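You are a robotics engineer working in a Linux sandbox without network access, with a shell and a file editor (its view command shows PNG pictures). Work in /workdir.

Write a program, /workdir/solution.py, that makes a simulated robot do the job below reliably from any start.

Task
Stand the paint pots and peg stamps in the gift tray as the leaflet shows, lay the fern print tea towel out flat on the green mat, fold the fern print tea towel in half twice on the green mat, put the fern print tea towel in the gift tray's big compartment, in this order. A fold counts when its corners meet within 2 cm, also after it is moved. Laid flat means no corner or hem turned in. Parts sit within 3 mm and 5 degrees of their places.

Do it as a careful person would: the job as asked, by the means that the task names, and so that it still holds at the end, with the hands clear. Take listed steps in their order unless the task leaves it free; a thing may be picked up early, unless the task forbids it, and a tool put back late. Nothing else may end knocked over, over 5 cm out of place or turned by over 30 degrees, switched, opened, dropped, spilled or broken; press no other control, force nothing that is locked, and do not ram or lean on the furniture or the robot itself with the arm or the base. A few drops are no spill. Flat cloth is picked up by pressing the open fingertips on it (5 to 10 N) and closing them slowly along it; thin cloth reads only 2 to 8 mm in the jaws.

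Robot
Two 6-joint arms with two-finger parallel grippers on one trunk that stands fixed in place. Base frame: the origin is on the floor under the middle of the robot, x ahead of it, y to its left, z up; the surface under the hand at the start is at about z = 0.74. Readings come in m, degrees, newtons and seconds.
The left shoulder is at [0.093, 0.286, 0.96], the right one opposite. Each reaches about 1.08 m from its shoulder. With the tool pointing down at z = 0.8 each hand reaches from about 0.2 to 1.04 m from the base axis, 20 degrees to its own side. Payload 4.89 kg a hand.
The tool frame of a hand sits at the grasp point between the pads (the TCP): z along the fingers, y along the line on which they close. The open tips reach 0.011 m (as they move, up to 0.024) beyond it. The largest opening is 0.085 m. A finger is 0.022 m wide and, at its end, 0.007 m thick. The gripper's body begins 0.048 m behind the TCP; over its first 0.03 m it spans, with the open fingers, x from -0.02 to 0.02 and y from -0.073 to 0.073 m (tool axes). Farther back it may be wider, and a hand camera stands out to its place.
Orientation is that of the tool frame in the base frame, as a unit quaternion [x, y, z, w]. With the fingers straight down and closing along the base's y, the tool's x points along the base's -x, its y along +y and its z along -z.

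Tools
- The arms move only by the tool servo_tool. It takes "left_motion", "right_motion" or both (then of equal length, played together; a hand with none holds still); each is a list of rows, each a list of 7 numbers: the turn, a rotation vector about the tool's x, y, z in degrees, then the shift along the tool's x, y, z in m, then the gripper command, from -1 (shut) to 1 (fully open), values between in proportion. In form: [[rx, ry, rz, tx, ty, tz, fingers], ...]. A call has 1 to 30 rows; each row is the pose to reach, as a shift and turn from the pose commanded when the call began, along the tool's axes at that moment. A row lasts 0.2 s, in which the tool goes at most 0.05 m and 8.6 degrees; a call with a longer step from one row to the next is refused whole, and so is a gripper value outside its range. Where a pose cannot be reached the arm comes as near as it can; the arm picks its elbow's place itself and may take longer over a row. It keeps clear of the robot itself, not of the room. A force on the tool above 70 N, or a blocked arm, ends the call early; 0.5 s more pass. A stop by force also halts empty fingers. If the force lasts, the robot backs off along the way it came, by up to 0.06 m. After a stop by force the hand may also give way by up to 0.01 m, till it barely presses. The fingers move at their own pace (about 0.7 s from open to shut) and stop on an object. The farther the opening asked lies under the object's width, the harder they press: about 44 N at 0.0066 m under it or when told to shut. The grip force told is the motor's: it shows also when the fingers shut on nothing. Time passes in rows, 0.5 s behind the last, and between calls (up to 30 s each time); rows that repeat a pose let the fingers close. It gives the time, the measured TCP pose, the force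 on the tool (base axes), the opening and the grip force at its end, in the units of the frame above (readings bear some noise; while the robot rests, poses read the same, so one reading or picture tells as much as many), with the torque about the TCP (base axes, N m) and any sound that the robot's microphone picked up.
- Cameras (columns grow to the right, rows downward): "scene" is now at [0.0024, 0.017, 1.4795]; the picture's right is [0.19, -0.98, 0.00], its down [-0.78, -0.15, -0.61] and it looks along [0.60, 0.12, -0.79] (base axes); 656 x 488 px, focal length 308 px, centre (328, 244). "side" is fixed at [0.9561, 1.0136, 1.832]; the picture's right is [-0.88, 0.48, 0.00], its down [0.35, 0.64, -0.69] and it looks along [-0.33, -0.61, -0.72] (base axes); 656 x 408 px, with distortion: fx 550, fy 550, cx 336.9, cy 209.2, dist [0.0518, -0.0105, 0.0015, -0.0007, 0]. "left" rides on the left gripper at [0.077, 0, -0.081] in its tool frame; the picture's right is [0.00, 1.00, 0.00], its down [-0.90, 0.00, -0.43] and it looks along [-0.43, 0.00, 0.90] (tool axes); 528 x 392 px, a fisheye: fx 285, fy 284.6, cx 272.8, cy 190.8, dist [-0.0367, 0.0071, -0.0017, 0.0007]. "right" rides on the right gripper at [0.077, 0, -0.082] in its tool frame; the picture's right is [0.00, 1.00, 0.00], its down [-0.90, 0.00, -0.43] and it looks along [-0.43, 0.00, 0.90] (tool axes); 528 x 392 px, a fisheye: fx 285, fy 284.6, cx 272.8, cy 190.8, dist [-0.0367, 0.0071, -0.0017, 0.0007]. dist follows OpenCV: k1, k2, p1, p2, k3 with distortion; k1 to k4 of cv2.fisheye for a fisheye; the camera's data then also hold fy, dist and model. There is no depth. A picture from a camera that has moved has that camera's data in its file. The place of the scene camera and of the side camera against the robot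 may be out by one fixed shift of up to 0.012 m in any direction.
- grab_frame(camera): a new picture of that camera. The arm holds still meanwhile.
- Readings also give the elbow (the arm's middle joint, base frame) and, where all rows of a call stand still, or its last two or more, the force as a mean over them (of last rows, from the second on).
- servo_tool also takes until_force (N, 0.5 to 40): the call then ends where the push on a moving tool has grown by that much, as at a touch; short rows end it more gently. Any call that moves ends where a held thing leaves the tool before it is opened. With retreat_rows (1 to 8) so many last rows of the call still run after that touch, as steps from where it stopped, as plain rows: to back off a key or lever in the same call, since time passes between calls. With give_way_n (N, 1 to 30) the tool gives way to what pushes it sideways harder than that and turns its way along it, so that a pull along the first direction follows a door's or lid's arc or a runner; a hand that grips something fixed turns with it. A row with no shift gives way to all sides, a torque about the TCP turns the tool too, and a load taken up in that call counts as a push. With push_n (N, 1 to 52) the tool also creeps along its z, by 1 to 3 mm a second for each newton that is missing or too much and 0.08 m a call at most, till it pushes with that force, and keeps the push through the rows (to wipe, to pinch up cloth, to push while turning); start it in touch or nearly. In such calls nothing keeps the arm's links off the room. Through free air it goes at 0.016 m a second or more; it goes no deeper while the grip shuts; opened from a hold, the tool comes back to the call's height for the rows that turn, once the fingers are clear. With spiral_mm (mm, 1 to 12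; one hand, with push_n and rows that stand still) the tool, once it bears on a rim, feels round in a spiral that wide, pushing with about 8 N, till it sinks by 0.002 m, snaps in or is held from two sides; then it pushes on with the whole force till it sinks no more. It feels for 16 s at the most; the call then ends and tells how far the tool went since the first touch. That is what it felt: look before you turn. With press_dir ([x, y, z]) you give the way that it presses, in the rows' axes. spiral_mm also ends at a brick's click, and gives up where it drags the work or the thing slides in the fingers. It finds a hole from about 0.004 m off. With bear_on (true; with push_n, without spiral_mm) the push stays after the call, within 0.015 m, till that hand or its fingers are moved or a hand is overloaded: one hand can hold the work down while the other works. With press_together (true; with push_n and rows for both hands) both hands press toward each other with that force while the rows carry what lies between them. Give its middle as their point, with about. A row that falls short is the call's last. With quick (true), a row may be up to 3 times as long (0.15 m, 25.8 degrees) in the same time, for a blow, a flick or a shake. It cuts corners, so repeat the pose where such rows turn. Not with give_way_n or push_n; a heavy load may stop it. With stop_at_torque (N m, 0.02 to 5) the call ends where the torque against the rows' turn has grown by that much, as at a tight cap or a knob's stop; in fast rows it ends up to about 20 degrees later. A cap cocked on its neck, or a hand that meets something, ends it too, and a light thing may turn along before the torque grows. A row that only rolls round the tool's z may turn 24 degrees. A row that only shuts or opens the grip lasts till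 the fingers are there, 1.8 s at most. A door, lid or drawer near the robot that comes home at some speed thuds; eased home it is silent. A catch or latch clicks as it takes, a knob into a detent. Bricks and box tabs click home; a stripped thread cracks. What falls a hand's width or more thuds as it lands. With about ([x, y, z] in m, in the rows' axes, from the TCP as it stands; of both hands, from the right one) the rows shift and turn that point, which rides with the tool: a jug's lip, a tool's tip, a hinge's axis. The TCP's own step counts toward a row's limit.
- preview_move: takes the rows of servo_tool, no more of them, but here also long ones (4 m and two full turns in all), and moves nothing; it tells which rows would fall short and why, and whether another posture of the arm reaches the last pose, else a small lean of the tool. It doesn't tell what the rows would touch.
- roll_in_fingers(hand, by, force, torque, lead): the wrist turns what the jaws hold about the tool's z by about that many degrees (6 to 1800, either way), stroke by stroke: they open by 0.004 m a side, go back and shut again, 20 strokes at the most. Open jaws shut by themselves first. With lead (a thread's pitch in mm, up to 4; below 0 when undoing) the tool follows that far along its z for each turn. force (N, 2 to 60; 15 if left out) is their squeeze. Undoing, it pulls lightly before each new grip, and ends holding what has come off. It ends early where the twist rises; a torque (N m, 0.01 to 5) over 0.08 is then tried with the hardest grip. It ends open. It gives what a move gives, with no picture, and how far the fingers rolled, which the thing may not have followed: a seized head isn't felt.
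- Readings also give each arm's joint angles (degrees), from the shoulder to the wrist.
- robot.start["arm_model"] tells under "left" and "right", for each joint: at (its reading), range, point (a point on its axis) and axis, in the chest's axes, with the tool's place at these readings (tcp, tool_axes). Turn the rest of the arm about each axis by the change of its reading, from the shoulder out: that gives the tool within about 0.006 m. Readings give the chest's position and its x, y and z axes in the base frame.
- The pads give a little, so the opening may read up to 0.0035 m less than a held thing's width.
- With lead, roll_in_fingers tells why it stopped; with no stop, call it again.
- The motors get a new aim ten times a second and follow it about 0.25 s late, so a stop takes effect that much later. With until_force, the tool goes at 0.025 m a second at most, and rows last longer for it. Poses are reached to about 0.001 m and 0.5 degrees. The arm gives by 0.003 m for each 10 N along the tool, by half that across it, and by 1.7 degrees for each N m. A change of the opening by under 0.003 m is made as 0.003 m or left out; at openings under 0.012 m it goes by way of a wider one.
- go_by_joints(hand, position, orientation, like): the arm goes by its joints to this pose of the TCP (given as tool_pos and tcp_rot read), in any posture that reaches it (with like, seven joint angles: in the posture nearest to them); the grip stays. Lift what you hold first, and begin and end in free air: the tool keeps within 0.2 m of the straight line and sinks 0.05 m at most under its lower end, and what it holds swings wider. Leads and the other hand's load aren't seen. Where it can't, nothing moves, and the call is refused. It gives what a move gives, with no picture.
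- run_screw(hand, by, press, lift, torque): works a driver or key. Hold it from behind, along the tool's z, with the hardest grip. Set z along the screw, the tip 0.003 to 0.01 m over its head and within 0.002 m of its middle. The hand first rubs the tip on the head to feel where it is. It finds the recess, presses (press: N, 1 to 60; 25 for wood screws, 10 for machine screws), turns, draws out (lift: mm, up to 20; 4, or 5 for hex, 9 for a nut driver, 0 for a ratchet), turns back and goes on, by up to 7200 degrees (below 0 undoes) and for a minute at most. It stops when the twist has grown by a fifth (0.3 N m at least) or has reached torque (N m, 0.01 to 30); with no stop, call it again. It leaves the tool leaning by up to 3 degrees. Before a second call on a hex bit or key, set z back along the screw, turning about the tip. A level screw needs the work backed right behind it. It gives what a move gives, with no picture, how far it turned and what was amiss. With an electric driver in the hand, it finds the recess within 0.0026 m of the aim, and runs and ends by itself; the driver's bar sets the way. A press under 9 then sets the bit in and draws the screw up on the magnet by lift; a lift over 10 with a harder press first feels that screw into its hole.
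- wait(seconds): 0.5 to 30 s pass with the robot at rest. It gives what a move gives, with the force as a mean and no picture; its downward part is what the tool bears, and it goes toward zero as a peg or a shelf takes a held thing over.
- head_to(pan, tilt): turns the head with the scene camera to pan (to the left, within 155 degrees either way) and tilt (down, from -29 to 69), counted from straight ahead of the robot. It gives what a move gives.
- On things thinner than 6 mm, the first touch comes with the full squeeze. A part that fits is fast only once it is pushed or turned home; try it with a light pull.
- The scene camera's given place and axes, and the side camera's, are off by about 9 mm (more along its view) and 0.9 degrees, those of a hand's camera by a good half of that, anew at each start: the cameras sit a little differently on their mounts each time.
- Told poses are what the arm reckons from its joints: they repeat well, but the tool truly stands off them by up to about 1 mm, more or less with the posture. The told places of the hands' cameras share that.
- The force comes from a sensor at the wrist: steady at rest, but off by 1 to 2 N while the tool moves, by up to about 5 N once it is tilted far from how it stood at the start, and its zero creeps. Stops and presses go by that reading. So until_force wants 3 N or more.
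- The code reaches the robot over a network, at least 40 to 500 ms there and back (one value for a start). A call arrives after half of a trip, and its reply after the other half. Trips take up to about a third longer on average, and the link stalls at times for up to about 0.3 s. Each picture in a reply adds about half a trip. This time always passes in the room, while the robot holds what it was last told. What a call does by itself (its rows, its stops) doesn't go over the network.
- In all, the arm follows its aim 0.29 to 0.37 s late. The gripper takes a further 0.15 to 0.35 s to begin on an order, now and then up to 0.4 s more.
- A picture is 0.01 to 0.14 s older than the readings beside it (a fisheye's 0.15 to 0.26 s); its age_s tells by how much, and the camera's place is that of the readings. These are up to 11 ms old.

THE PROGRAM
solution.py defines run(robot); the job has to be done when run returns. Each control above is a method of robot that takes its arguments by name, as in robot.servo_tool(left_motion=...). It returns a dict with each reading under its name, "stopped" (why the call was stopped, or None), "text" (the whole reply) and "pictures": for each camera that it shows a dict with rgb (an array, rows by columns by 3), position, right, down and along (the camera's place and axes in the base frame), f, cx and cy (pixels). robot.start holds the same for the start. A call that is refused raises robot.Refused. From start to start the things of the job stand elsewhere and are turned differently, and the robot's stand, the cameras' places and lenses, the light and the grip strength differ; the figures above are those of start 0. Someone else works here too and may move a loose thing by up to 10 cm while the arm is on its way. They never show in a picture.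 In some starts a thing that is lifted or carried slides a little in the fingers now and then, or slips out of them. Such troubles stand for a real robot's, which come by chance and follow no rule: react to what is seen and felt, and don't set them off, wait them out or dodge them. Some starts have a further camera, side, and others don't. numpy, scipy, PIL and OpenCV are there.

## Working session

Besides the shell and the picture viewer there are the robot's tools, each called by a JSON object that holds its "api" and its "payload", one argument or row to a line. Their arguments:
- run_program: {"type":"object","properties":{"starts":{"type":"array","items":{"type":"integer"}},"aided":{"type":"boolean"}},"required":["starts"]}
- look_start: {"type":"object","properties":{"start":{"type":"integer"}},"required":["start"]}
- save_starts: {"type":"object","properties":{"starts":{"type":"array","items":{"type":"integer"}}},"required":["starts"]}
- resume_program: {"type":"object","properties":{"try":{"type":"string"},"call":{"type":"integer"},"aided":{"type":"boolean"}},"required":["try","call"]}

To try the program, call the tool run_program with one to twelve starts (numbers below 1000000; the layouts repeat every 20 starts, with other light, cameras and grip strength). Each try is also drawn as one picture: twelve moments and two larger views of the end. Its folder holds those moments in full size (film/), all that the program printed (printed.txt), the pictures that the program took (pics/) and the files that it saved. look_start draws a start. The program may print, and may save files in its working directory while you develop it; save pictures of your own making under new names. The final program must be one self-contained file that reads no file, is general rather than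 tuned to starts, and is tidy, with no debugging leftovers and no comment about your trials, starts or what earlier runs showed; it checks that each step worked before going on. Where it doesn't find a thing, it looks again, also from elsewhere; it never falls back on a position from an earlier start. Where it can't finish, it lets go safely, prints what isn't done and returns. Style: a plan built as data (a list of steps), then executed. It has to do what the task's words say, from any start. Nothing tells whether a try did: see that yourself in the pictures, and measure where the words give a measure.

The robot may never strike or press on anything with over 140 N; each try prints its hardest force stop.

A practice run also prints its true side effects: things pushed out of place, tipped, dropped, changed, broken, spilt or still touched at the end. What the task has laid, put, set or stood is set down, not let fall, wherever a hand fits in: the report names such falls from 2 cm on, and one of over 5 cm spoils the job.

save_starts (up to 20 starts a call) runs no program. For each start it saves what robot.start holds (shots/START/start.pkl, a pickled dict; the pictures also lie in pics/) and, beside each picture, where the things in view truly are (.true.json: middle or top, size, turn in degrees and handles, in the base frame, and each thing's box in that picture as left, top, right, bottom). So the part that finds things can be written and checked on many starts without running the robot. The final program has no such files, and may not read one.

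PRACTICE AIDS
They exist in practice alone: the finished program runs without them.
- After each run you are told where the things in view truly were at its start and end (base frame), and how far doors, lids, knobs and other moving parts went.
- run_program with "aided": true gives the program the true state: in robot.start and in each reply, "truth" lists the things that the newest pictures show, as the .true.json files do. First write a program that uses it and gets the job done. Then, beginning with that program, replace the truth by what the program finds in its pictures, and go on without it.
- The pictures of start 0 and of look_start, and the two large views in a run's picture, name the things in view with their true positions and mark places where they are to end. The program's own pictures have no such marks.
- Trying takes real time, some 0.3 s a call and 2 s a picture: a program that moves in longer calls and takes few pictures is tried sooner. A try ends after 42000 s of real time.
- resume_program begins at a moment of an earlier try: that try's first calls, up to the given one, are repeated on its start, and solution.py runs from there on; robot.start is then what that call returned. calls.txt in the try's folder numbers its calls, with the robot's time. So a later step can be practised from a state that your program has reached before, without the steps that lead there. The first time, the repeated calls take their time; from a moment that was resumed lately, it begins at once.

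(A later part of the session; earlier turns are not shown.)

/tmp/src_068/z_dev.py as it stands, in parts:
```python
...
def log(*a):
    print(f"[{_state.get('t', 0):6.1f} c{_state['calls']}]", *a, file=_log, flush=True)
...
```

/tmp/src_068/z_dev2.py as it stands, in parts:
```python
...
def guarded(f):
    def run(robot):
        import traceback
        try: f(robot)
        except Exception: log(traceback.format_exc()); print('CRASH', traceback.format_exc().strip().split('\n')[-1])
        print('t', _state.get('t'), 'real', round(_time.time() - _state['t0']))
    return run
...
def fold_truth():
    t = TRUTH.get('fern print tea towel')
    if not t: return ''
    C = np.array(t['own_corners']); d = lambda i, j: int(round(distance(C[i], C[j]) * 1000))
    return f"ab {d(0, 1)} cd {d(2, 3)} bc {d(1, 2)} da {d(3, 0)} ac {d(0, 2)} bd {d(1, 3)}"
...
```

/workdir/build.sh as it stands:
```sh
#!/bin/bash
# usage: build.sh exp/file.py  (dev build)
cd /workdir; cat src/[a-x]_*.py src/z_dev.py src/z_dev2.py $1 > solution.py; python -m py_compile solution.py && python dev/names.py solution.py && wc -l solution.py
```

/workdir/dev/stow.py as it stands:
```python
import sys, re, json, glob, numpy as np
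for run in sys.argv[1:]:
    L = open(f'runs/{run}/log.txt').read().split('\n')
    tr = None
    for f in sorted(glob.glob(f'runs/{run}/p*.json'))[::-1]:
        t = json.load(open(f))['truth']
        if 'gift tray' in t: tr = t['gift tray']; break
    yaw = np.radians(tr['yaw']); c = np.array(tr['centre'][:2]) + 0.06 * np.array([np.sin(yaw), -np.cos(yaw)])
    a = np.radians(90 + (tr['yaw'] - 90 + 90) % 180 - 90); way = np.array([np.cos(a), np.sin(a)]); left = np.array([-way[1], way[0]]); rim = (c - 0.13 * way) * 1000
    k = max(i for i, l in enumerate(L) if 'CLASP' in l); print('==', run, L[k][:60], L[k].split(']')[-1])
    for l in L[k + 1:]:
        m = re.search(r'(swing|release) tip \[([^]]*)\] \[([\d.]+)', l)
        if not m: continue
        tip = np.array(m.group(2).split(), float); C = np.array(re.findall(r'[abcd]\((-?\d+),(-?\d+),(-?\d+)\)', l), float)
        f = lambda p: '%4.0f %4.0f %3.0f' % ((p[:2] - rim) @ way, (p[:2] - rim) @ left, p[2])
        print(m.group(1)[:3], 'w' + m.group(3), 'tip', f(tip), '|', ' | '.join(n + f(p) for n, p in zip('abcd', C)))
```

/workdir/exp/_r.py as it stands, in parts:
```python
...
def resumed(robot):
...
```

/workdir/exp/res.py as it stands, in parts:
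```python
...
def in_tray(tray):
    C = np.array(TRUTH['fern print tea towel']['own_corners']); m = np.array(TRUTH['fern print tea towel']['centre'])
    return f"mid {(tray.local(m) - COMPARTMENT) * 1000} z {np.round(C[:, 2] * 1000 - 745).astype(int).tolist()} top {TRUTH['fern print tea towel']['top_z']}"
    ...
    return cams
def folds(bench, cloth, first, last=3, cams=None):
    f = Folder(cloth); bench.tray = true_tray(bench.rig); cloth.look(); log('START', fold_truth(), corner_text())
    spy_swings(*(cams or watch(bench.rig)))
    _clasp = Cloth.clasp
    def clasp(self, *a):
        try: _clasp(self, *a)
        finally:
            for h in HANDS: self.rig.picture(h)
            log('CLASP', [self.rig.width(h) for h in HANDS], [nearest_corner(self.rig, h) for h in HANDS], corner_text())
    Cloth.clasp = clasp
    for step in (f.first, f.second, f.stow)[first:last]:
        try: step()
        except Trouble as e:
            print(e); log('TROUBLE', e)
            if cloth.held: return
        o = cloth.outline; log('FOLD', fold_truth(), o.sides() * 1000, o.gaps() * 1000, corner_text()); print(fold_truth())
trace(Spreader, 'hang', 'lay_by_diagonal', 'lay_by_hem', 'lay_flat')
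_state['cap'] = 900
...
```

```bash
cd /workdir && cat dev/mkres.py; grep -n "def resumed" -B3 -A16 exp/*.py | head -40; sed -n 147,153p runs/068_start64/log.txt | cut -c1-200; sed -n 258,266p runs/068_start64/calls.txt
```

```text
# mkres.py run:call ... -> exp/res.py (what a resumed program needs)
import sys, json, pickle, glob, re, os
R={}
old='/workdir/exp/res.json'
if os.path.exists(old): R=json.load(open(old))
for a in sys.argv[1:]:
    run,call=a.split(':'); d='/workdir/runs/'+run
    t=[l.split()[1] for l in open(d+'/calls.txt') if l.split()[0]==call][0]
    s=int(re.search(r'start(\d+)',run).group(1))
    st=pickle.load(open(f'/workdir/shots/{s%20}/start.pkl','rb'))
    o=json.load(open(sorted(glob.glob(d+'/o*.json'))[0]))
    m={h:json.load(open(sorted(glob.glob(d+f'/p*_{h}.json'))[-1])) for h in ('left','right')}
    R[t]=dict(name=a,mat=o['mat'],mount={h:m[h]['mount'] for h in m},balance={h:m[h]['balance'] for h in m},arm_model=st['arm_model'])
json.dump(R,open(old,'w'))
open('/workdir/exp/res.py','w').write('RES = '+repr(R)+'''
def resumed(robot):
    t = robot.start['t']; key = min(RES, key=lambda k: abs(float(k) - t)); R = RES[key]
    spy = Spy(robot); start = dict(robot.start)
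    if 'left_tool_pos' not in start: start = dict(robot.wait(seconds=0.5))
    start['arm_model'] = R['arm_model']; spy.start = start
    bench = Bench(spy); rig = bench.rig; bench.mat = Mat(*R['mat'], TABLE); cloth = Cloth(bench)
    for h in HANDS:
        rig.mount[h] = np.array(R['mount'][h]); rig.balance[h] = np.array(R['balance'][h])
        if rig.width(h) < 0.02: cloth.held[h] = Grip([0, 0], [0, 1], [1, 0], yaw=yaw_of(rig.aim[h][1])); rig.opening[h] = 0.0
        else: rig.opening[h] = rig.width(h)
    log('resumed', R['name'], t, cloth.held)
    return R['name'], bench, rig, cloth
''')
print({k:v['name'] for k,v in R.items()})
exp/_r.py-1-RES = {'114.4': {'name': '021_start7:56', 'mat': [[0.675141554657721, 0.06986833763509502], 0.15841268198478262, [0.19000846087644116, 0.2600750496603552]], 'mount': {'left': [0.004401451908265602, 0.004647886079601598, -0.004323597414543481, -0.0052914623548440945, -0.0012062948791884956, -0.000381793535862327], 'right': [0.0018913757235481305, -0.006483377076554222, 0.0035771599576202634, 0.0026031315216812822, 7.896233888713597e-05, -0.0014001207456272027]}, 'balance': {'left': [0.9373140404784418, 1.0, 1.0007990598900367], 'right': [0.9708677494155689, 1.0, 0.9814015455223369]}, 'arm_model': {'left': {'at': [-19.36, 4.71, 0.0, 105.74, 110.38, 90.02, -19.37], 'range': [[-170.0, 170.0], [-95.0, 112.0], [0.0, 0.0], [2.0, 164.0], [-66.0, 273.0], [-170.0, 170.0], [-175.0, 175.0]], 'point': [[0.06, 0.42, 0.0], [0.1058, 0.2898, 0.0], [0.1058, 0.2898, 0.0], [0.0953, 0.425, 0.4236], [0.4418, 0.5467, 0.2866], [0.4839, 0.4269, 0.2866], [0.5781, 0.4601, 0.1865]], 'axis': [[0.0, 0.0, -1.0], [-0.3315, 0.9434, 0.0], [0.0, 0.0, 0.0], [-0.3315, 0.9434, 0.0], [0.3315, -0.9434, 0.0], [0.9434, 0.3315, -0.0012], [0.0013, 0.0001, 1.0]], 'slides':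 [False, False, False, False, False, False, False], 'tcp': [0.5779, 0.4601, 0.0445], 'tool_axes': [[-1.0, 0.0002, 0.0013], [0.0002, 1.0, -0.0001], [-0.0013, -0.0001, -1.0]]}, 'right': {'at': [20.71, 12.44, 0.0, 87.15, 99.62, 90.02, 20.72], 'range': [[-170.0, 170.0], [-95.0, 112.0], [0.0, 0.0], [2.0, 164.0], [-66.0, 273.0], [-170.0, 170.0], [-175.0, 175.0]], 'point': [[0.06, -0.42, 0.0], [0.0112, -0.2909, 0.0], [0.0112, -0.2909, 0.0], [0.1432, -0.3811, 0.415], [0.5047, -0.2444, 0.3497], [0.4598, -0.1256, 0.3497], [0.5534, -0.0902, 0.2497]], 'axis': [[0.0, 0.0, 1.0], [-0.3536, 0.9354, 0.0], [0.0, 0.0, 0.0], [-0.3536, 0.9354, 0.0], [0.3536, -0.9354, 0.0], [-0.9354, -0.3536, -0.0003], [0.0004, -0.0002, -1.0]], 'slides': [False, False, False, False, False, False, False], 'tcp': [0.5534, -0.0903, 0.1077], 'tool_axes': [[-1.0, 0.0001, -0.0004], [0.0001, 1.0, -0.0002], [0.0004, -0.0002, -1.0]]}}}, '243.6': {'name': '021_start8:111', 'mat': [[0.7749765661092982, -0.030292359259525455], 0.06928466463596336, [0.19014421813678856, 0.2603737318326247]], 'mount': {'left': [0.004558069185935394, -0.0021575999624615354, -0.014207274509892358, 0.009027241770654473, 0.005168558462977507, -0.007785050855249946], 'right': [-0.0034971352257965587, 0.0006942508955295599, 0.0008329089852588912, 0.004368245281740657, 0.005744527710931864, -0.005781667458288198]}, 'balance': {'left': [1.0182938031789774, 1.0, 0.915198379318459], 'right': [1.0323472574355161, 1.0, 0.9568190094827772]}, 'arm_model': {'left': {'at': [-7.02, 23.05, 0.0, 80.4, 103.43, 89.97, -6.97], 'range': [[-170.0, 170.0], [-95.0, 112.0], [0.0, 0.0], [2.0, 164.0], [-66.0, 273.0], [-170.0, 170.0], [-175.0, 175.0]], 'point': [[0.06, 0.42, 0.0], [0.0769, 0.283, 0.0], [0.0769, 0.283, 0.0], [0.226, 0.4334, 0.3911], [0.6044, 0.4799, 0.2999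], [0.6199, 0.3539, 0.2999], [0.7191, 0.3661, 0.1999]], 'axis': [[0.0, 0.0, -1.0], [-0.1221, 0.9925, 0.0], [0.0, 0.0, 0.0], [-0.1221, 0.9925, 0.0], [0.1221, -0.9925, 0.0], [0.9925, 0.1221, -0.0003], [0.0002, 0.0005, 1.0]], 'slides': [False, False, False, False, False, False, False], 'tcp': [0.7191, 0.366, 0.0578], 'tool_axes': [[-1.0, -0.0009, 0.0002], [-0.0009, 1.0, -0.0005], [-0.0002, -0.0005, -1.0]]}, 'right': {'at': [1.59, 7.24, 0.0, 94.83, 102.07, 90.02, 1.59], 'range': [[-170.0, 170.0], [-95.0, 112.0], [0.0, 0.0], [2.0, 164.0], [-66.0, 273.0], [-170.0, 170.0], [-175.0, 175.0]], 'point': [[0.06, -0.42, 0.0], [0.0562, -0.2821, 0.0], [0.0562, -0.2821, 0.0], [0.1133, -0.4115, 0.4216], [0.4965, -0.4009, 0.3396], [0.493, -0.274, 0.3396], [0.593, -0.2712, 0.2396]], 'axis': [[0.0, 0.0, 1.0], [-0.0277, 0.9996, 0.0], [0.0, 0.0, 0.0], [-0.0277, 0.9996, 0.0], [0.0277, -0.9996, 0.0], [-0.9996, -0.0277, -0.0001], [0.0001, -0.0003, -1.0]], 'slides': [False, False, False, False, False, False, False], 'tcp': [0.593, -0.2713, 0.0976], 'tool_axes': [[-1.0, 0.0, -0.0001], [0.0, 1.0, -0.0003], [0.0001, -0.0003, -1.0]]}}}, '139.2': {'name': '021_start4:75', 'mat': [[0.5751863364899167, 0.07062710189660194], 0.09788089854732461, [0.18922718711674769, 0.25936637352293834]], 'mount': {'left': [0.005161192823539148, -0.002556775887969421, 0.0005128214058777534, -0.01205990109732364, -0.0007856514975070264, 0.00454212586702546], 'right': [-0.0007691098086489471, 0.007078068075545502, -0.006011766357468734, 0.0005756188139292391, -0.0009808339259956543, 0.005669182172900974]}, 'balance': {'left': [1.0358643670367473, 1.0, 0.9407899787673172], 'right': [1.0647470842177975, 1.0, 0.9129662702879098]}, 'arm_model': {'left': {'at': [-20.16, -2.47, 0.0, 113.81, 111.22, 90.01, -20.02], 'range': [[-170.0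, 170.0], [-95.0, 112.0], [0.0, 0.0], [2.0, 164.0], [-66.0, 273.0], [-170.0, 170.0], [-175.0, 175.0]], 'point': [[0.06, 0.42, 0.0], [0.1076, 0.2905, 0.0], [0.1076, 0.2905, 0.0], [0.0452, 0.4071, 0.4246], [0.388, 0.5329, 0.282], [0.4317, 0.4137, 0.282], [0.5254, 0.4481, 0.1817]], 'axis': [[0.0, 0.0, -1.0], [-0.3446, 0.9388, 0.0], [0.0, 0.0, 0.0], [-0.3446, 0.9388, 0.0], [0.3446, -0.9388, 0.0], [0.9388, 0.3446, -0.0022], [0.0021, 0.0006, 1.0]], 'slides': [False, False, False, False, False, False, False], 'tcp': [0.5251, 0.448, 0.0397], 'tool_axes': [[-1.0, -0.0024, 0.0021], [-0.0024, 1.0, -0.0006], [-0.0021, -0.0006, -1.0]]}, 'right': {'at': [21.16, 12.34, 0.0, 82.31, 94.71, 89.91, 21.16], 'range': [[-170.0, 170.0], [-95.0, 112.0], [0.0, 0.0], [2.0, 164.0], [-66.0, 273.0], [-170.0, 170.0], [-175.0, 175.0]], 'point': [[0.06, -0.42, 0.0], [0.0102, -0.2913, 0.0], [0.0102, -0.2913, 0.0], [0.1422, -0.3807, 0.4152], [0.5065, -0.2397, 0.3834], [0.4607, -0.1212, 0.3834], [0.554, -0.085, 0.2835]], 'axis': [[0.0, 0.0, 1.0], [-0.3609, 0.9326, 0.0], [0.0, 0.0, 0.0], [-0.3609, 0.9326, 0.0], [0.3609, -0.9326, 0.0], [-0.9326, -0.3609, -0.001], [0.0004, 0.0018, -1.0]], 'slides': [False, False, False, False, False, False, False], 'tcp': [0.5541, -0.0847, 0.1415], 'tool_axes': [[-1.0, 0.0, -0.0004], [0.0, 1.0, 0.0018], [0.0004, 0.0018, -1.0]]}}}, '188.9': {'name': '021_start17:93', 'mat': [[0.7256008276306496, 0.06938334165730177], -0.17482406534579675, [0.1896843531818282, 0.25956467599410704]], 'mount': {'left': [0.0016721183175543932, -0.004106962868825726, -0.0009310584124035823, 0.001292295068664122, -0.0018945361512399488, 0.007008668735254701], 'right': [-0.0003214457318114058, -0.003909155225161137, 0.0023460420268749593, -0.0061564362450494325, -0.007882899568873716, -0.0019206659159673636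]}, 'balance': {'left': [0.9681620491089762, 1.0, 0.9896579832742523], 'right': [0.9939394494298358, 1.0, 1.001841080563402]}, 'arm_model': {'left': {'at': [-7.43, 7.83, 0.0, 94.48, 102.44, 89.94, -7.42], 'range': [[-170.0, 170.0], [-95.0, 112.0], [0.0, 0.0], [2.0, 164.0], [-66.0, 273.0], [-170.0, 170.0], [-175.0, 175.0]], 'point': [[0.06, 0.42, 0.0], [0.0779, 0.2832, 0.0], [0.0779, 0.2832, 0.0], [0.1183, 0.4205, 0.421], [0.4981, 0.4701, 0.3374], [0.5145, 0.3441, 0.3374], [0.6139, 0.357, 0.2377]], 'axis': [[0.0, 0.0, -1.0], [-0.1293, 0.9916, 0.0], [0.0, 0.0, 0.0], [-0.1293, 0.9916, 0.0], [0.1293, -0.9916, 0.0], [0.9916, 0.1293, 0.0022], [-0.0023, 0.0007, 1.0]], 'slides': [False, False, False, False, False, False, False], 'tcp': [0.6142, 0.3569, 0.0956], 'tool_axes': [[-1.0, -0.0001, -0.0023], [-0.0001, 1.0, -0.0007], [0.0023, -0.0007, -1.0]]}, 'right': {'at': [8.78, 14.96, 0.0, 94.12, 109.05, 90.01, 8.8], 'range': [[-170.0, 170.0], [-95.0, 112.0], [0.0, 0.0], [2.0, 164.0], [-66.0, 273.0], [-170.0, 170.0], [-175.0, 175.0]], 'point': [[0.06, -0.42, 0.0], [0.0389, -0.2836, 0.0], [0.0389, -0.2836, 0.0], [0.1673, -0.3963, 0.4106], [0.5335, -0.3398, 0.2825], [0.5141, -0.2143, 0.2825], [0.6128, -0.199, 0.1824]], 'axis': [[0.0, 0.0, 1.0], [-0.1527, 0.9883, 0.0], [0.0, 0.0, 0.0], [-0.1527, 0.9883, 0.0], [0.1527, -0.9883, 0.0], [-0.9883, -0.1527, 0.0005], [-0.0004, -0.0002, -1.0]], 'slides': [False, False, False, False, False, False, False], 'tcp': [0.6128, -0.199, 0.0404], 'tool_axes': [[-1.0, 0.0003, 0.0004], [0.0003, 1.0, -0.0002], [-0.0004, -0.0002, -1.0]]}}}, '166.3': {'name': '021_start0:73', 'mat': [[0.5748305104857234, 0.070470595522114], 0.06572509246264886, [0.18945817639459653, 0.25895028717381086]], 'mount': {'left': [-0.000157116222613479, 0.0044176270465669945, -0.0005904525697083133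, 0.005446293865769267, -0.00384085310023322, 0.008403797548825918], 'right': [-0.00021305193071058352, 0.0011773696892788076, 0.008847818335956907, -0.00449009930615467, 0.006660218483399478, -0.0004816829174048822]}, 'balance': {'left': [0.978867095286336, 1.0, 0.9358177434928816], 'right': [0.990289042890208, 1.0, 0.9734708983561468]}, 'arm_model': {'left': {'at': [-13.97, -15.02, 0.0, 111.03, 95.93, 89.93, -13.85], 'range': [[-170.0, 170.0], [-95.0, 112.0], [0.0, 0.0], [2.0, 164.0], [-66.0, 273.0], [-170.0, 170.0], [-175.0, 175.0]], 'point': [[0.06, 0.42, 0.0], [0.0933, 0.2861, 0.0], [0.0933, 0.2861, 0.0], [-0.0452, 0.3866, 0.4105], [0.3331, 0.4807, 0.3694], [0.3638, 0.3575, 0.3694], [0.4607, 0.3814, 0.2693]], 'axis': [[0.0, 0.0, -1.0], [-0.2413, 0.9704, 0.0], [0.0, 0.0, 0.0], [-0.2413, 0.9704, 0.0], [0.2413, -0.9704, 0.0], [0.9704, 0.2413, -0.0014], [0.001, 0.0015, 1.0]], 'slides': [False, False, False, False, False, False, False], 'tcp': [0.4605, 0.3812, 0.1273], 'tool_axes': [[-1.0, -0.002, 0.001], [-0.002, 1.0, -0.0015], [-0.001, -0.0015, -1.0]]}, 'right': {'at': [19.72, 18.27, 0.0, 88.67, 106.96, 89.98, 19.74], 'range': [[-170.0, 170.0], [-95.0, 112.0], [0.0, 0.0], [2.0, 164.0], [-66.0, 273.0], [-170.0, 170.0], [-175.0, 175.0]], 'point': [[0.06, -0.42, 0.0], [0.0134, -0.2901, 0.0], [0.0134, -0.2901, 0.0], [0.1831, -0.3685, 0.4036], [0.5361, -0.2419, 0.2893], [0.4932, -0.1224, 0.2893], [0.5874, -0.0886, 0.1894]], 'axis': [[0.0, 0.0, 1.0], [-0.3374, 0.9414, 0.0], [0.0, 0.0, 0.0], [-0.3374, 0.9414, 0.0], [0.3374, -0.9414, 0.0], [-0.9414, -0.3374, -0.0003], [0.0002, 0.0005, -1.0]], 'slides': [False, False, False, False, False, False, False], 'tcp': [0.5874, -0.0885, 0.0473], 'tool_axes': [[-1.0, 0.0005, -0.0002], [0.0005, 1.0, 0.0005], [0.0002, 0.0005, -1.0]]}}}, '493.3':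 {'name': '026_start7:253', 'mat': [[0.6749960722627658, 0.06986774980683384], 0.15217241204321563, [0.18980674883014179, 0.2601054852627114]], 'mount': {'left': [0.004429537257040071, 0.004419543247155203, -0.0038822126430682244, -0.005690958044465292, -0.001277326897365259, -0.00037612504545203823], 'right': [0.0017049779738776928, -0.006409559106412616, 0.00383260013027327, 0.0031746403688100323, 0.00032947852672342835, -0.0013537457475743283]}, 'balance': {'left': [0.9369562577676047, 1.0, 1.0005046719338728], 'right': [0.9700745331555717, 1.0, 0.9816690276757969]}, 'arm_model': {'left': {'at': [-19.36, 4.71, 0.0, 105.74, 110.38, 90.02, -19.37], 'range': [[-170.0, 170.0], [-95.0, 112.0], [0.0, 0.0], [2.0, 164.0], [-66.0, 273.0], [-170.0, 170.0], [-175.0, 175.0]], 'point': [[0.06, 0.42, 0.0], [0.1058, 0.2898, 0.0], [0.1058, 0.2898, 0.0], [0.0953, 0.425, 0.4236], [0.4418, 0.5467, 0.2866], [0.4839, 0.4269, 0.2866], [0.5781, 0.4601, 0.1865]], 'axis': [[0.0, 0.0, -1.0], [-0.3315, 0.9434, 0.0], [0.0, 0.0, 0.0], [-0.3315, 0.9434, 0.0], [0.3315, -0.9434, 0.0], [0.9434, 0.3315, -0.0012], [0.0013, 0.0001, 1.0]], 'slides': [False, False, False, False, False, False, False], 'tcp': [0.5779, 0.4601, 0.0445], 'tool_axes': [[-1.0, 0.0002, 0.0013], [0.0002, 1.0, -0.0001], [-0.0013, -0.0001, -1.0]]}, 'right': {'at': [20.71, 12.44, 0.0, 87.15, 99.62, 90.02, 20.72], 'range': [[-170.0, 170.0], [-95.0, 112.0], [0.0, 0.0], [2.0, 164.0], [-66.0, 273.0], [-170.0, 170.0], [-175.0, 175.0]], 'point': [[0.06, -0.42, 0.0], [0.0112, -0.2909, 0.0], [0.0112, -0.2909, 0.0], [0.1432, -0.3811, 0.415], [0.5047, -0.2444, 0.3497], [0.4598, -0.1256, 0.3497], [0.5534, -0.0902, 0.2497]], 'axis': [[0.0, 0.0, 1.0], [-0.3536, 0.9354, 0.0], [0.0, 0.0, 0.0], [-0.3536, 0.9354, 0.0], [0.3536, -0.9354, 0.0], [-0.9354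, -0.3536, -0.0003], [0.0004, -0.0002, -1.0]], 'slides': [False, False, False, False, False, False, False], 'tcp': [0.5534, -0.0903, 0.1077], 'tool_axes': [[-1.0, 0.0001, -0.0004], [0.0001, 1.0, -0.0002], [0.0004, -0.0002, -1.0]]}}}, '443.4': {'name': '026_start7:225', 'mat': [[0.6749960722627658, 0.06986774980683384], 0.15217241204321563, [0.18980674883014179, 0.2601054852627114]], 'mount': {'left': [0.004429537257040071, 0.004419543247155203, -0.0038822126430682244, -0.005690958044465292, -0.001277326897365259, -0.00037612504545203823], 'right': [0.0017049779738776928, -0.006409559106412616, 0.00383260013027327, 0.0031746403688100323, 0.00032947852672342835, -0.0013537457475743283]}, 'balance': {'left': [0.9369562577676047, 1.0, 1.0005046719338728], 'right': [0.9700745331555717, 1.0, 0.9816690276757969]}, 'arm_model': {'left': {'at': [-19.36, 4.71, 0.0, 105.74, 110.38, 90.02, -19.37], 'range': [[-170.0, 170.0], [-95.0, 112.0], [0.0, 0.0], [2.0, 164.0], [-66.0, 273.0], [-170.0, 170.0], [-175.0, 175.0]], 'point': [[0.06, 0.42, 0.0], [0.1058, 0.2898, 0.0], [0.1058, 0.2898, 0.0], [0.0953, 0.425, 0.4236], [0.4418, 0.5467, 0.2866], [0.4839, 0.4269, 0.2866], [0.5781, 0.4601, 0.1865]], 'axis': [[0.0, 0.0, -1.0], [-0.3315, 0.9434, 0.0], [0.0, 0.0, 0.0], [-0.3315, 0.9434, 0.0], [0.3315, -0.9434, 0.0], [0.9434, 0.3315, -0.0012], [0.0013, 0.0001, 1.0]], 'slide< truncated 28744 characters > [-95.0, 112.0], [0.0, 0.0], [2.0, 164.0], [-66.0, 273.0], [-170.0, 170.0], [-175.0, 175.0]], 'point': [[0.06, -0.42, 0.0], [0.0238, -0.2868, 0.0], [0.0238, -0.2868, 0.0], [0.1009, -0.4016, 0.4227], [0.4769, -0.2994, 0.3802], [0.4436, -0.1768, 0.3802], [0.5401, -0.1506, 0.2803]], 'axis': [[0.0, 0.0, 1.0], [-0.2624, 0.965, 0.0], [0.0, 0.0, 0.0], [-0.2624, 0.965, 0.0], [0.2624, -0.965, 0.0], [-0.965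, -0.2624, -0.0006], [0.0005, 0.0005, -1.0]], 'slides': [False, False, False, False, False, False, False], 'tcp': [0.5402, -0.1505, 0.1382], 'tool_axes': [[-1.0, 0.0007, -0.0005], [0.0007, 1.0, 0.0005], [0.0005, 0.0005, -1.0]]}}}, '778.7': {'name': '053_start32:343', 'mat': [[0.6751075222794614, -0.029440477730096556], 0.11033429563024887, [0.1898115892002318, 0.25995625540567086]], 'mount': {'left': [-0.0026906085050192033, 0.003199393861705468, -0.009555389193585744, -0.004498150753775704, -0.01207564478535864, -0.01205672591646134], 'right': [-0.004108970960390817, 0.0003404613071847767, 0.013455980180888968, 0.00010059587769663372, -0.005049968928117742, 0.00032885014296332884]}, 'balance': {'left': [1.0010909901478524, 1.0, 0.9824574129886414], 'right': [0.9954886358936972, 1.0, 0.9815549389203875]}, 'arm_model': {'left': {'at': [2.43, 15.97, 0.0, 91.83, 107.79, 90.0, 2.44], 'range': [[-170.0, 170.0], [-95.0, 112.0], [0.0, 0.0], [2.0, 164.0], [-66.0, 273.0], [-170.0, 170.0], [-175.0, 175.0]], 'point': [[0.06, 0.42, 0.0], [0.0541, 0.2821, 0.0], [0.0541, 0.2821, 0.0], [0.1765, 0.408, 0.4086], [0.5494, 0.3922, 0.2887], [0.544, 0.2653, 0.2887], [0.6439, 0.2611, 0.1887]], 'axis': [[0.0, 0.0, -1.0], [0.0425, 0.9991, 0.0], [0.0, 0.0, 0.0], [0.0425, 0.9991, 0.0], [-0.0425, -0.9991, 0.0], [0.9991, -0.0425, -0.0002], [0.0002, 0.0, 1.0]], 'slides': [False, False, False, False, False, False, False], 'tcp': [0.6439, 0.2611, 0.0467], 'tool_axes': [[-1.0, -0.0001, 0.0002], [-0.0001, 1.0, 0.0], [-0.0002, 0.0, -1.0]]}, 'right': {'at': [16.09, 7.26, 0.0, 91.79, 99.08, 90.03, 16.12], 'range': [[-170.0, 170.0], [-95.0, 112.0], [0.0, 0.0], [2.0, 164.0], [-66.0, 273.0], [-170.0, 170.0], [-175.0, 175.0]], 'point': [[0.06, -0.42, 0.0], [0.0218, -0.2874, 0.0], [0.0218, -0.2874, 0.0], [0.1096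, -0.3984, 0.4216], [0.4816, -0.2911, 0.3599], [0.4464, -0.1691, 0.3599], [0.5426, -0.1414, 0.26]], 'axis': [[0.0, 0.0, 1.0], [-0.2771, 0.9608, 0.0], [0.0, 0.0, 0.0], [-0.2771, 0.9608, 0.0], [0.2771, -0.9608, 0.0], [-0.9608, -0.2771, -0.0005], [0.0006, -0.0004, -1.0]], 'slides': [False, False, False, False, False, False, False], 'tcp': [0.5426, -0.1415, 0.118], 'tool_axes': [[-1.0, 0.0005, -0.0006], [0.0005, 1.0, -0.0004], [0.0006, -0.0004, -1.0]]}}}, '807.5': {'name': '053_start38:368', 'mat': [[0.6743176054319665, -0.07993706058112228], -0.010913670899719678, [0.18887278851702444, 0.2587085497913829]], 'mount': {'left': [-8.973684067622141e-05, -0.002781628801421833, 0.00949168971390264, 0.004723154623172676, 0.0006944174985291471, 0.010341028395407672], 'right': [-0.0009539173600512452, -0.0014696484972934072, -0.00012735557222388528, 0.003454132229880061, -0.004644024215487577, 0.011325203851918183]}, 'balance': {'left': [1.0130701690578707, 1.0, 0.9875457384898251], 'right': [1.000803683165115, 1.0, 0.991997458097385]}, 'arm_model': {'left': {'at': [3.58, 12.75, 0.0, 95.12, 107.87, 89.99, 3.58], 'range': [[-170.0, 170.0], [-95.0, 112.0], [0.0, 0.0], [2.0, 164.0], [-66.0, 273.0], [-170.0, 170.0], [-175.0, 175.0]], 'point': [[0.06, 0.42, 0.0], [0.0514, 0.2823, 0.0], [0.0514, 0.2823, 0.0], [0.1532, 0.4072, 0.4145], [0.5255, 0.3839, 0.2942], [0.5176, 0.2571, 0.2942], [0.6174, 0.2509, 0.1942]], 'axis': [[0.0, 0.0, -1.0], [0.0624, 0.998, 0.0], [0.0, 0.0, 0.0], [0.0624, 0.998, 0.0], [-0.0624, -0.998, 0.0], [0.998, -0.0624, 0.0], [0.0, 0.0002, 1.0]], 'slides': [False, False, False, False, False, False, False], 'tcp': [0.6174, 0.2508, 0.0522], 'tool_axes': [[-1.0, -0.0001, 0.0], [-0.0001, 1.0, -0.0002], [0.0, -0.0002, -1.0]]}, 'right': {'at': [-0.85, 10.5, 0.0, 98.85, 109.28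, 89.99, -0.88], 'range': [[-170.0, 170.0], [-95.0, 112.0], [0.0, 0.0], [2.0, 164.0], [-66.0, 273.0], [-170.0, 170.0], [-175.0, 175.0]], 'point': [[0.06, -0.42, 0.0], [0.0621, -0.282, 0.0], [0.0621, -0.282, 0.0], [0.1376, -0.4142, 0.4179], [0.5074, -0.4196, 0.288], [0.5093, -0.2927, 0.288], [0.6091, -0.2941, 0.1878]], 'axis': [[0.0, 0.0, 1.0], [0.0148, 0.9999, 0.0], [0.0, 0.0, 0.0], [0.0148, 0.9999, 0.0], [-0.0148, -0.9999, 0.0], [-0.9999, 0.0148, 0.0014], [-0.0014, 0.0001, -1.0]], 'slides': [False, False, False, False, False, False, False], 'tcp': [0.6089, -0.2941, 0.0458], 'tool_axes': [[-1.0, -0.0004, 0.0014], [-0.0004, 1.0, 0.0001], [-0.0014, 0.0001, -1.0]]}}}, '664.6': {'name': '053_start35:330', 'mat': [[0.5745811816255191, 0.06961805780181884], -0.03474424846397436, [0.1893351114343349, 0.25933498775914005]], 'mount': {'left': [-0.000710281312269511, 0.0006936447670592738, -0.005042016724705417, -0.002545124852446825, -0.004865741173846954, 2.6387663503965315e-05], 'right': [0.0008201274375994958, 0.0005293745289974322, -0.0021694894521945797, -0.0002505742303269806, 0.010412929633899582, 0.011093689216119362]}, 'balance': {'left': [0.9787919947284266, 1.0, 0.9717167436801168], 'right': [0.9915696456813267, 1.0, 0.981110840935934]}, 'arm_model': {'left': {'at': [-18.17, -6.67, 0.0, 114.5, 107.86, 90.0, -18.13], 'range': [[-170.0, 170.0], [-95.0, 112.0], [0.0, 0.0], [2.0, 164.0], [-66.0, 273.0], [-170.0, 170.0], [-175.0, 175.0]], 'point': [[0.06, 0.42, 0.0], [0.103, 0.2889, 0.0], [0.103, 0.2889, 0.0], [0.0153, 0.398, 0.4221], [0.3699, 0.5143, 0.3021], [0.4095, 0.3936, 0.3021], [0.5045, 0.4248, 0.2022]], 'axis': [[0.0, 0.0, -1.0], [-0.3118, 0.9502, 0.0], [0.0, 0.0, 0.0], [-0.3118, 0.9502, 0.0], [0.3118, -0.9502, 0.0], [0.9502, 0.3118, 0.0006], [-0.0005, -0.0002, 1.0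]], 'slides': [False, False, False, False, False, False, False], 'tcp': [0.5046, 0.4249, 0.0601], 'tool_axes': [[-1.0, -0.0007, -0.0005], [-0.0007, 1.0, 0.0002], [0.0005, 0.0002, -1.0]]}, 'right': {'at': [19.9, 11.26, 0.0, 86.66, 97.92, 90.04, 19.85], 'range': [[-170.0, 170.0], [-95.0, 112.0], [0.0, 0.0], [2.0, 164.0], [-66.0, 273.0], [-170.0, 170.0], [-175.0, 175.0]], 'point': [[0.06, -0.42, 0.0], [0.013, -0.2902, 0.0], [0.013, -0.2902, 0.0], [0.1356, -0.3852, 0.4168], [0.5007, -0.253, 0.3628], [0.4575, -0.1336, 0.3628], [0.5515, -0.0996, 0.2628]], 'axis': [[0.0, 0.0, 1.0], [-0.3404, 0.9403, 0.0], [0.0, 0.0, 0.0], [-0.3404, 0.9403, 0.0], [0.3404, -0.9403, 0.0], [-0.9403, -0.3404, 0.0], [0.0002, -0.0006, -1.0]], 'slides': [False, False, False, False, False, False, False], 'tcp': [0.5516, -0.0997, 0.1208], 'tool_axes': [[-1.0, -0.0009, -0.0002], [-0.0009, 1.0, -0.0006], [0.0002, -0.0006, -1.0]]}}}, '717.3': {'name': '053_start25:345', 'mat': [[0.674381829027011, 0.06941151633006482], -0.0023354418889927476, [0.18938335899783126, 0.2595801662134869]], 'mount': {'left': [0.0037868237140151616, 0.0032663099396502255, -0.004786222210517974, 0.01055213651156591, -0.0012142548055044922, -0.006218263745926668], 'right': [0.004147987734491247, 0.00023998537273585324, 0.0011597316385433363, 0.0030274060097125557, -0.004445743527392688, -0.00020817641655803364]}, 'balance': {'left': [0.9766083160350907, 1.0, 1.0170600784589707], 'right': [0.9482729991381652, 1.0, 1.017872809687161]}, 'arm_model': {'left': {'at': [-3.78, 0.5, 0.0, 104.88, 105.37, 89.99, -3.77], 'range': [[-170.0, 170.0], [-95.0, 112.0], [0.0, 0.0], [2.0, 164.0], [-66.0, 273.0], [-170.0, 170.0], [-175.0, 175.0]], 'point': [[0.06, 0.42, 0.0], [0.0691, 0.2823, 0.0], [0.0691, 0.2823, 0.0], [0.0642, 0.4133, 0.425], [0.4413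, 0.4382, 0.321], [0.4497, 0.3114, 0.321], [0.5494, 0.318, 0.2209]], 'axis': [[0.0, 0.0, -1.0], [-0.0659, 0.9978, 0.0], [0.0, 0.0, 0.0], [-0.0659, 0.9978, 0.0], [0.0659, -0.9978, 0.0], [0.9978, 0.0659, -0.0003], [0.0003, 0.0002, 1.0]], 'slides': [False, False, False, False, False, False, False], 'tcp': [0.5494, 0.318, 0.0789], 'tool_axes': [[-1.0, -0.0001, 0.0003], [-0.0001, 1.0, -0.0002], [-0.0003, -0.0002, -1.0]]}, 'right': {'at': [19.68, 19.99, 0.0, 79.29, 99.25, 89.98, 19.69], 'range': [[-170.0, 170.0], [-95.0, 112.0], [0.0, 0.0], [2.0, 164.0], [-66.0, 273.0], [-170.0, 170.0], [-175.0, 175.0]], 'point': [[0.06, -0.42, 0.0], [0.0135, -0.2901, 0.0], [0.0135, -0.2901, 0.0], [0.1945, -0.3645, 0.3994], [0.5587, -0.2342, 0.3362], [0.516, -0.1146, 0.3362], [0.6101, -0.0809, 0.2361]], 'axis': [[0.0, 0.0, 1.0], [-0.3368, 0.9416, 0.0], [0.0, 0.0, 0.0], [-0.3368, 0.9416, 0.0], [0.3368, -0.9416, 0.0], [-0.9416, -0.3368, 0.0005], [-0.0006, 0.0001, -1.0]], 'slides': [False, False, False, False, False, False, False], 'tcp': [0.61, -0.0809, 0.0941], 'tool_axes': [[-1.0, 0.0001, 0.0006], [0.0001, 1.0, 0.0001], [-0.0006, 0.0001, -1.0]]}}}, '711.4': {'name': '053_start31:384', 'mat': [[0.7255150399932399, 0.070803190407373], -0.029656059210866628, [0.1904612163624929, 0.26034132517185593]], 'mount': {'left': [0.007270863072053413, -0.002603407638754362, 0.012125023322355596, -0.014257866509728647, -0.0030433962771479724, 0.005330984285102232], 'right': [-0.006313629533984195, 0.00035465408453407184, 0.0018399145392777047, 0.0011579988899037919, -0.004041870201511818, 0.0019830094147588]}, 'balance': {'left': [1.0468174515977955, 1.0, 0.929351885234897], 'right': [0.9875299362124231, 1.0, 0.9754256173525347]}, 'arm_model': {'left': {'at': [-14.33, -8.67, 0.0, 108.23, 99.57, 90.14, -14.47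], 'range': [[-170.0, 170.0], [-95.0, 112.0], [0.0, 0.0], [2.0, 164.0], [-66.0, 273.0], [-170.0, 170.0], [-175.0, 175.0]], 'point': [[0.06, 0.42, 0.0], [0.0942, 0.2863, 0.0], [0.0942, 0.2863, 0.0], [-0.0004, 0.3973, 0.4201], [0.3742, 0.493, 0.355], [0.4056, 0.37, 0.355], [0.5024, 0.395, 0.2551]], 'axis': [[0.0, 0.0, -1.0], [-0.2476, 0.9689, 0.0], [0.0, 0.0, 0.0], [-0.2476, 0.9689, 0.0], [0.2476, -0.9689, 0.0], [0.9689, 0.2476, 0.0001], [0.0004, -0.0023, 1.0]], 'slides': [False, False, False, False, False, False, False], 'tcp': [0.5024, 0.3953, 0.113], 'tool_axes': [[-1.0, 0.0024, 0.0005], [0.0024, 1.0, 0.0023], [-0.0004, 0.0023, -1.0]]}, 'right': {'at': [15.48, 6.91, 0.0, 93.95, 100.86, 90.01, 15.49], 'range': [[-170.0, 170.0], [-95.0, 112.0], [0.0, 0.0], [2.0, 164.0], [-66.0, 273.0], [-170.0, 170.0], [-175.0, 175.0]], 'point': [[0.06, -0.42, 0.0], [0.0232, -0.287, 0.0], [0.0232, -0.287, 0.0], [0.1074, -0.3996, 0.4219], [0.4784, -0.2968, 0.348], [0.4445, -0.1744, 0.348], [0.5409, -0.1478, 0.248]], 'axis': [[0.0, 0.0, 1.0], [-0.2669, 0.9637, 0.0], [0.0, 0.0, 0.0], [-0.2669, 0.9637, 0.0], [0.2669, -0.9637, 0.0], [-0.9637, -0.2669, 0.0001], [-0.0001, -0.0002, -1.0]], 'slides': [False, False, False, False, False, False, False], 'tcp': [0.5409, -0.1478, 0.106], 'tool_axes': [[-1.0, 0.0002, 0.0001], [0.0002, 1.0, -0.0002], [-0.0001, -0.0002, -1.0]]}}}, '422.3': {'name': '060_start0:222', 'mat': [[0.5749212098065285, 0.07040453000795233], 0.07438903367954935, [0.1896203723027451, 0.2590965829590721]], 'mount': {'left': [-0.00029340363222456916, 0.004865101588977948, -0.000994882871182444, 0.006466103472100825, -0.0032077125614928563, 0.008457917092952748], 'right': [-0.00024090887013228544, 0.0008747184747472106, 0.008735019810162706, -0.005973252560271076, 0.0063250833479555684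, -0.0010931980726141186]}, 'balance': {'left': [0.9792735493949636, 1.0, 0.9359938949101946], 'right': [0.9886196760268234, 1.0, 0.973772705139984]}, 'arm_model': {'left': {'at': [-13.97, -15.02, 0.0, 111.03, 95.93, 89.93, -13.85], 'range': [[-170.0, 170.0], [-95.0, 112.0], [0.0, 0.0], [2.0, 164.0], [-66.0, 273.0], [-170.0, 170.0], [-175.0, 175.0]], 'point': [[0.06, 0.42, 0.0], [0.0933, 0.2861, 0.0], [0.0933, 0.2861, 0.0], [-0.0452, 0.3866, 0.4105], [0.3331, 0.4807, 0.3694], [0.3638, 0.3575, 0.3694], [0.4607, 0.3814, 0.2693]], 'axis': [[0.0, 0.0, -1.0], [-0.2413, 0.9704, 0.0], [0.0, 0.0, 0.0], [-0.2413, 0.9704, 0.0], [0.2413, -0.9704, 0.0], [0.9704, 0.2413, -0.0014], [0.001, 0.0015, 1.0]], 'slides': [False, False, False, False, False, False, False], 'tcp': [0.4605, 0.3812, 0.1273], 'tool_axes': [[-1.0, -0.002, 0.001], [-0.002, 1.0, -0.0015], [-0.001, -0.0015, -1.0]]}, 'right': {'at': [19.72, 18.27, 0.0, 88.67, 106.96, 89.98, 19.74], 'range': [[-170.0, 170.0], [-95.0, 112.0], [0.0, 0.0], [2.0, 164.0], [-66.0, 273.0], [-170.0, 170.0], [-175.0, 175.0]], 'point': [[0.06, -0.42, 0.0], [0.0134, -0.2901, 0.0], [0.0134, -0.2901, 0.0], [0.1831, -0.3685, 0.4036], [0.5361, -0.2419, 0.2893], [0.4932, -0.1224, 0.2893], [0.5874, -0.0886, 0.1894]], 'axis': [[0.0, 0.0, 1.0], [-0.3374, 0.9414, 0.0], [0.0, 0.0, 0.0], [-0.3374, 0.9414, 0.0], [0.3374, -0.9414, 0.0], [-0.9414, -0.3374, -0.0003], [0.0002, 0.0005, -1.0]], 'slides': [False, False, False, False, False, False, False], 'tcp': [0.5874, -0.0885, 0.0473], 'tool_axes': [[-1.0, 0.0005, -0.0002], [0.0005, 1.0, 0.0005], [0.0002, 0.0005, -1.0]]}}}}
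exp/_r.py:2:def resumed(robot):
exp/_r.py-3-    t = robot.start['t']; key = min(RES, key=lambda k: abs(float(k) - t)); R = RES[key]
exp/_r.py-4-    spy = Spy(robot); start = dict(robot.start)
exp/_r.py-5-    if 'left_tool_pos' not in start: start = dict(robot.wait(seconds=0.5))
exp/_r.py-6-    start['arm_model'] = R['arm_model']; spy.start = start
exp/_r.py-7-    bench = Bench(spy); rig = bench.rig; bench.mat = Mat(*R['mat'], TABLE); cloth = Cloth(bench)
exp/_r.py-8-    for h in HANDS:
exp/_r.py-9-        rig.mount[h] = np.array(R['mount'][h]); rig.balance[h] = np.array(R['balance'][h])
exp/_r.py-10-        if rig.width(h) < 0.02: cloth.held[h] = Grip([0, 0], [0, 1], [1, 0], yaw=yaw_of(rig.aim[h][1])); rig.opening[h] = 0.0
exp/_r.py-11-        else: rig.opening[h] = rig.width(h)
exp/_r.py-12-    log('resumed', R['name'], t, cloth.held)
exp/_r.py-13-    return R['name'], bench, rig, cloth
exp/_r.py-14-def legs(rig, what, hands, cam=None):
exp/_r.py-15-    snap(rig, cam or hands[0]); C = np.array(TRUTH['fern print tea towel']['own_corners']); txt = ''
exp/_r.py-16-    tips = {h: rig.pose(h)[0] + tip_reach(rig.width(h)) * rig.pose(h)[1][:, 2] for h in hands}
exp/_r.py-17-    bar = unit(tips['left'] - tips['right']) if len(hands) > 1 else rig.pose(hands[0])[1][:, 0]
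exp/_r.py-18-    d = (C - np.mean(list(tips.values()), 0)) * 1000; out = d @ bar; leg = np.linalg.norm(d - np.outer(out, bar), axis=1)
[ 426.9 c255] s26 release tip [687.4  36.3  78.3] [30.0, 29.5] a(676,49,1) b(681,52,2) c(681,41,11) d(677,41,1)
[ 435.4 c259]    pic p062_left
[ 437.7 c261]    pic p063_left
[ 439.9 c263]    pic p064_left
[ 439.9 c263] o11 area 0.24 [0.9, 2.0, 2.4, 2.6] [151. 222.] T [[676, 49, 741], [681, 52, 742], [681, 41, 751], [677, 41, 741]] open 0.24 top 0.773 sides [6, 14, 11, 8]
[ 439.9 c263] FOLD ab 6 cd 11 bc 14 da 8 ac 14 bd 12 [134.  145.3 207.6 227. ] [ 5.9  8.7  3.  10.3] a(676,49,1) b(681,52,2) c(681,41,11) d(677,41,1)
[ 442.6 c265]    pic p065_left
258 435.4 s servo_tool
259 435.6 s grab_frame
260 437.7 s servo_tool
261 437.8 s grab_frame
262 439.9 s servo_tool
263 440.0 s grab_frame
264 442.6 s servo_tool
265 442.7 s grab_frame
266 444.0 s servo_tool
```

```bash
cd /workdir && rm -f exp/_r.py exp/res.json && python dev/mkres.py 068_start64:263 068_start66:259 068_start63:280 068_start67:390 && cp exp/res.py /tmp/res_head.py && python - <<'EOF'
p='exp/r16.py'; s=open(p).read()
s=s.replace("first, last=3, cams","first, last=4, cams").replace("(f.first, f.second, f.stow)","(f.first, f.second, f.turn_round, f.stow)")
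s=s.replace("print(fold_truth())\n","print(step.__name__, fold_truth())\n")
open(p,'w').write(s)
open('exp/r18.py','w').write('''_state['cap'] = 1000
def run_(robot):
    name, bench, rig, cloth = resumed(robot)
    folds(bench, cloth, 2)
    log('END', in_tray(bench.tray), fold_truth())
run = guarded(run_)
''')
EOF
cat /tmp/res_head.py exp/r16.py exp/r18.py > exp/res.py; ./build.sh exp/res.py
```

```text
{'440.0': '068_start64:263', '466.6': '068_start66:259', '494.4': '068_start63:280', '724.1': '068_start67:390'}
ATTR? outline min 554
2381 solution.py
```

{"api": "resume_program", "payload": {
  "try": "068_start64",
  "call": 263,
  "aided": true
}}

```text
start 64: the program ran to its end; ended at 523 s after 51 calls; force stops 0; side effects: none; picture: runs/069_start64/film.png
truly, at the start (base frame, m): gift tray middle [0.587, 0.496, 0.754], turned -75.0 degrees; teal fabric paint pot middle [0.572, -0.236, 0.771], turned -7.0 degrees; yellow fabric paint pot middle [0.462, -0.217, 0.771], turned -4.0 degrees; pink fabric paint pot middle [0.615, -0.414, 0.758], turned -3.0 degrees; blue fabric paint pot middle [0.68, -0.33, 0.771], turned -90.0 degrees; green peg stamp middle [0.564, -0.349, 0.771], turned -86.0 degrees; red peg stamp middle [0.68, -0.25, 0.771], turned 130.0 degrees; black peg stamp middle [0.611, -0.308, 0.771], turned -166.0 degrees; fern print tea towel middle [0.616, 0.024, 0.76], its own corners [[0.723, 0.07, 0.748], [0.658, -0.019, 0.741], [0.546, -0.062, 0.741], [0.553, 0.159, 0.741]], 24% lying open; green mat top [0.575, 0.07, 0.74], turned -90.0 degrees; gift tray's big compartment top [0.529, 0.48, 0.745], turned -75.0 degrees; small parts board middle [0.585, -0.29, 0.744], turned -90.0 degrees
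truly, at the end (base frame, m): gift tray middle [0.587, 0.496, 0.754], turned -75.0 degrees; teal fabric paint pot middle [0.572, -0.236, 0.771], turned -7.0 degrees; yellow fabric paint pot middle [0.462, -0.217, 0.771], turned -4.0 degrees; pink fabric paint pot middle [0.615, -0.414, 0.758], turned -3.0 degrees; blue fabric paint pot middle [0.68, -0.33, 0.771], turned -90.0 degrees; green peg stamp middle [0.564, -0.349, 0.771], turned -86.0 degrees; red peg stamp middle [0.68, -0.25, 0.771], turned 130.0 degrees; black peg stamp middle [0.611, -0.308, 0.771], turned -166.0 degrees; fern print tea towel middle [0.519, 0.493, 0.75], its own corners [[0.563, 0.605, 0.758], [0.562, 0.615, 0.757], [0.554, 0.615, 0.746], [0.556, 0.598, 0.762]], 24% lying open; green mat top [0.575, 0.07, 0.74], turned -90.0 degrees; gift tray's big compartment top [0.529, 0.48, 0.745], turned -75.0 degrees; small parts board middle [0.585, -0.29, 0.744], turned -90.0 degrees
turn_round ab 5 cd 14 bc 15 da 9 ac 16 bd 12
stow ab 10 cd 23 bc 14 da 11 ac 18 bd 19
t 522.8 real 2391
```

```bash
cd /workdir; grep -v "pic p" runs/069_start64/log.txt | cut -c1-210; python dev/stow.py 069_start64; ls runs/069_start64/*.png | tr '\n' ' ' | sed 's#runs/069_start64/##g'
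```

```text
[ 440.0 c0] resumed 068_start64:263 440.0 {}
[ 447.1 c7] o01 area 0.24 [0.6, 1.5, 2.5, 3.1] [150. 222.] T [[676, 49, 741], [681, 52, 742], [681, 41, 751], [677, 41, 741]] open 0.24 top 0.773 sides [6, 14, 11, 8]
[ 447.1 c7] START ab 6 cd 11 bc 14 da 8 ac 14 bd 12 a(676,49,1) b(681,52,2) c(681,41,11) d(677,41,1)
[ 451.2 c10]    shift [-0.6 -1. ]
[ 454.5 c12]    stop: stopped in row 4 (left hand): touch  ([0.572, -0.0157, 0.7586], [-0.1, 0.8, 2.1], 0.0755)
[ 472.9 c19] s02 release tip [422.2  -9.3  62.4] [75.2, 29.5] a(326,-81,-10) b(321,-83,-10) c(317,-71,-2) d(326,-73,-13)
[ 482.4 c26] o02 area 0.23 [1.2, 1.6, 1.7, 5.1] [224. 145.] T [[326, -81, 730], [321, -83, 730], [317, -71, 738], [326, -73, 727]] open 0.23 top 0.758 sides [5, 15, 14, 9]
[ 482.4 c26] FOLD ab 5 cd 14 bc 15 da 9 ac 16 bd 12 [130.4 144.1 208.1 219.1] [0.8 3.1 6.2 8.6] a(326,-81,-10) b(321,-83,-10) c(317,-71,-2) d(326,-73,-13)
[ 494.2 c30] CLASP [0.0065, 0.0295] ['d [-50, -27, -11]', 'c [122, 275, 209]'] a(315,-67,2) b(308,-66,7) c(316,-73,32) d(316,-62,0)
[ 496.7 c32] s03 swing tip [371.  -12.3  90.7] [6.0, 29.5] a(343,-65,102) b(341,-65,112) c(383,-74,129) d(344,-61,103)
[ 499.7 c34] s04 swing tip [446.  -12.2 257.1] [6.0, 29.5] a(418,-64,268) b(416,-64,277) c(459,-73,295) d(420,-62,267)
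[ 504.5 c36] s05 swing tip [601.7 210.  257. ] [5.5, 29.5] a(664,212,276) b(664,217,283) c(637,268,277) d(655,210,275)
[ 506.4 c38] s06 swing tip [600.5 214.8 187. ] [5.5, 29.5] a(662,217,206) b(663,222,213) c(633,274,206) d(654,214,205)
[ 509.1 c40] s07 swing tip [573.1 316.3 147.1] [5.5, 29.5] a(635,319,165) b(635,323,172) c(596,378,164) d(627,316,164)
[ 511.8 c42] s08 swing tip [552.3 393.6  74.8] [5.5, 29.5] a(613,396,97) b(614,400,105) c(602,437,104) d(605,393,94)
[ 514.4 c44] s09 swing tip [523.9 499.8  49.8] [5.5, 29.5] a(584,502,73) b(584,506,81) c(574,542,78) d(576,499,69)
[ 516.6 c46] s10 swing tip [508.8 556.2  19.9] [5.5, 29.5] a(568,564,46) b(568,569,54) c(558,602,43) d(560,559,40)
[ 520.0 c49] s11 release tip [498.6 593.9  77.7] [23.5, 29.5] a(563,605,18) b(562,615,17) c(554,615,6) d(556,598,22)
[ 522.8 c51] FOLD ab 10 cd 23 bc 14 da 11 ac 18 bd 19 [130.4 144.1 208.1 219.1] [0.8 3.1 6.2 8.6] a(563,605,18) b(562,615,17) c(554,615,6) d(556,598,22)
[ 522.8 c51] END mid [-14.7  -6.5] z [13, 12, 1, 17] top 0.788 ab 10 cd 23 bc 14 da 11 ac 18 bd 19
== 069_start64 [ 494.2 c30] CLASP [0.0065, 0.0295] ['d [-50, -27, -11]', 'c  a(315,-67,2) b(308,-66,7) c(316,-73,32) d(316,-62,0)
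swi w6.0 tip -305  280  91 | a-349  321 102 | b-348  323 112 | c-368  285 129 | d-345  319 103
swi w6.0 tip -324  208 257 | a-367  248 268 | b-367  250 277 | c-386  211 295 | d-366  246 267
swi w5.5 tip -150   -0 257 | a-164  -61 276 | b-159  -62 283 | c-103  -49 277 | d-164  -52 275
swi w5.5 tip -145   -0 187 | a-159  -60 206 | b-154  -62 213 | c -96  -47 206 | d-160  -52 205
swi w5.5 tip  -40   -0 147 | a -53  -61 165 | b -50  -62 172 | c  14  -38 164 | d -54  -52 164
swi w5.5 tip   40    0  75 | a  27  -59  97 | b  30  -61 105 | c  69  -59 104 | d  26  -51  94
swi w5.5 tip  150   -0  50 | a 137  -59  73 | b 140  -60  81 | c 178  -59  78 | d 136  -50  69
swi w5.5 tip  208   -0  20 | a 201  -59  46 | b 205  -61  54 | c 240  -59  43 | d 198  -50  40
rel w23.5 tip  247    0  78 | a 241  -65  18 | b 251  -67  17 | c 253  -59   6 | d 237  -56  22
film.png o01.png o02.png p001_left.png p002_left.png p003_left.png p004_left.png p005_left.png p006_left.png p007_left.png p008_left.png p009_right.png p010_left.png s01.png s02.png s03.png s04.png s05.png s06.png s07.png s08.png s09.png s10.png s11.png 
```

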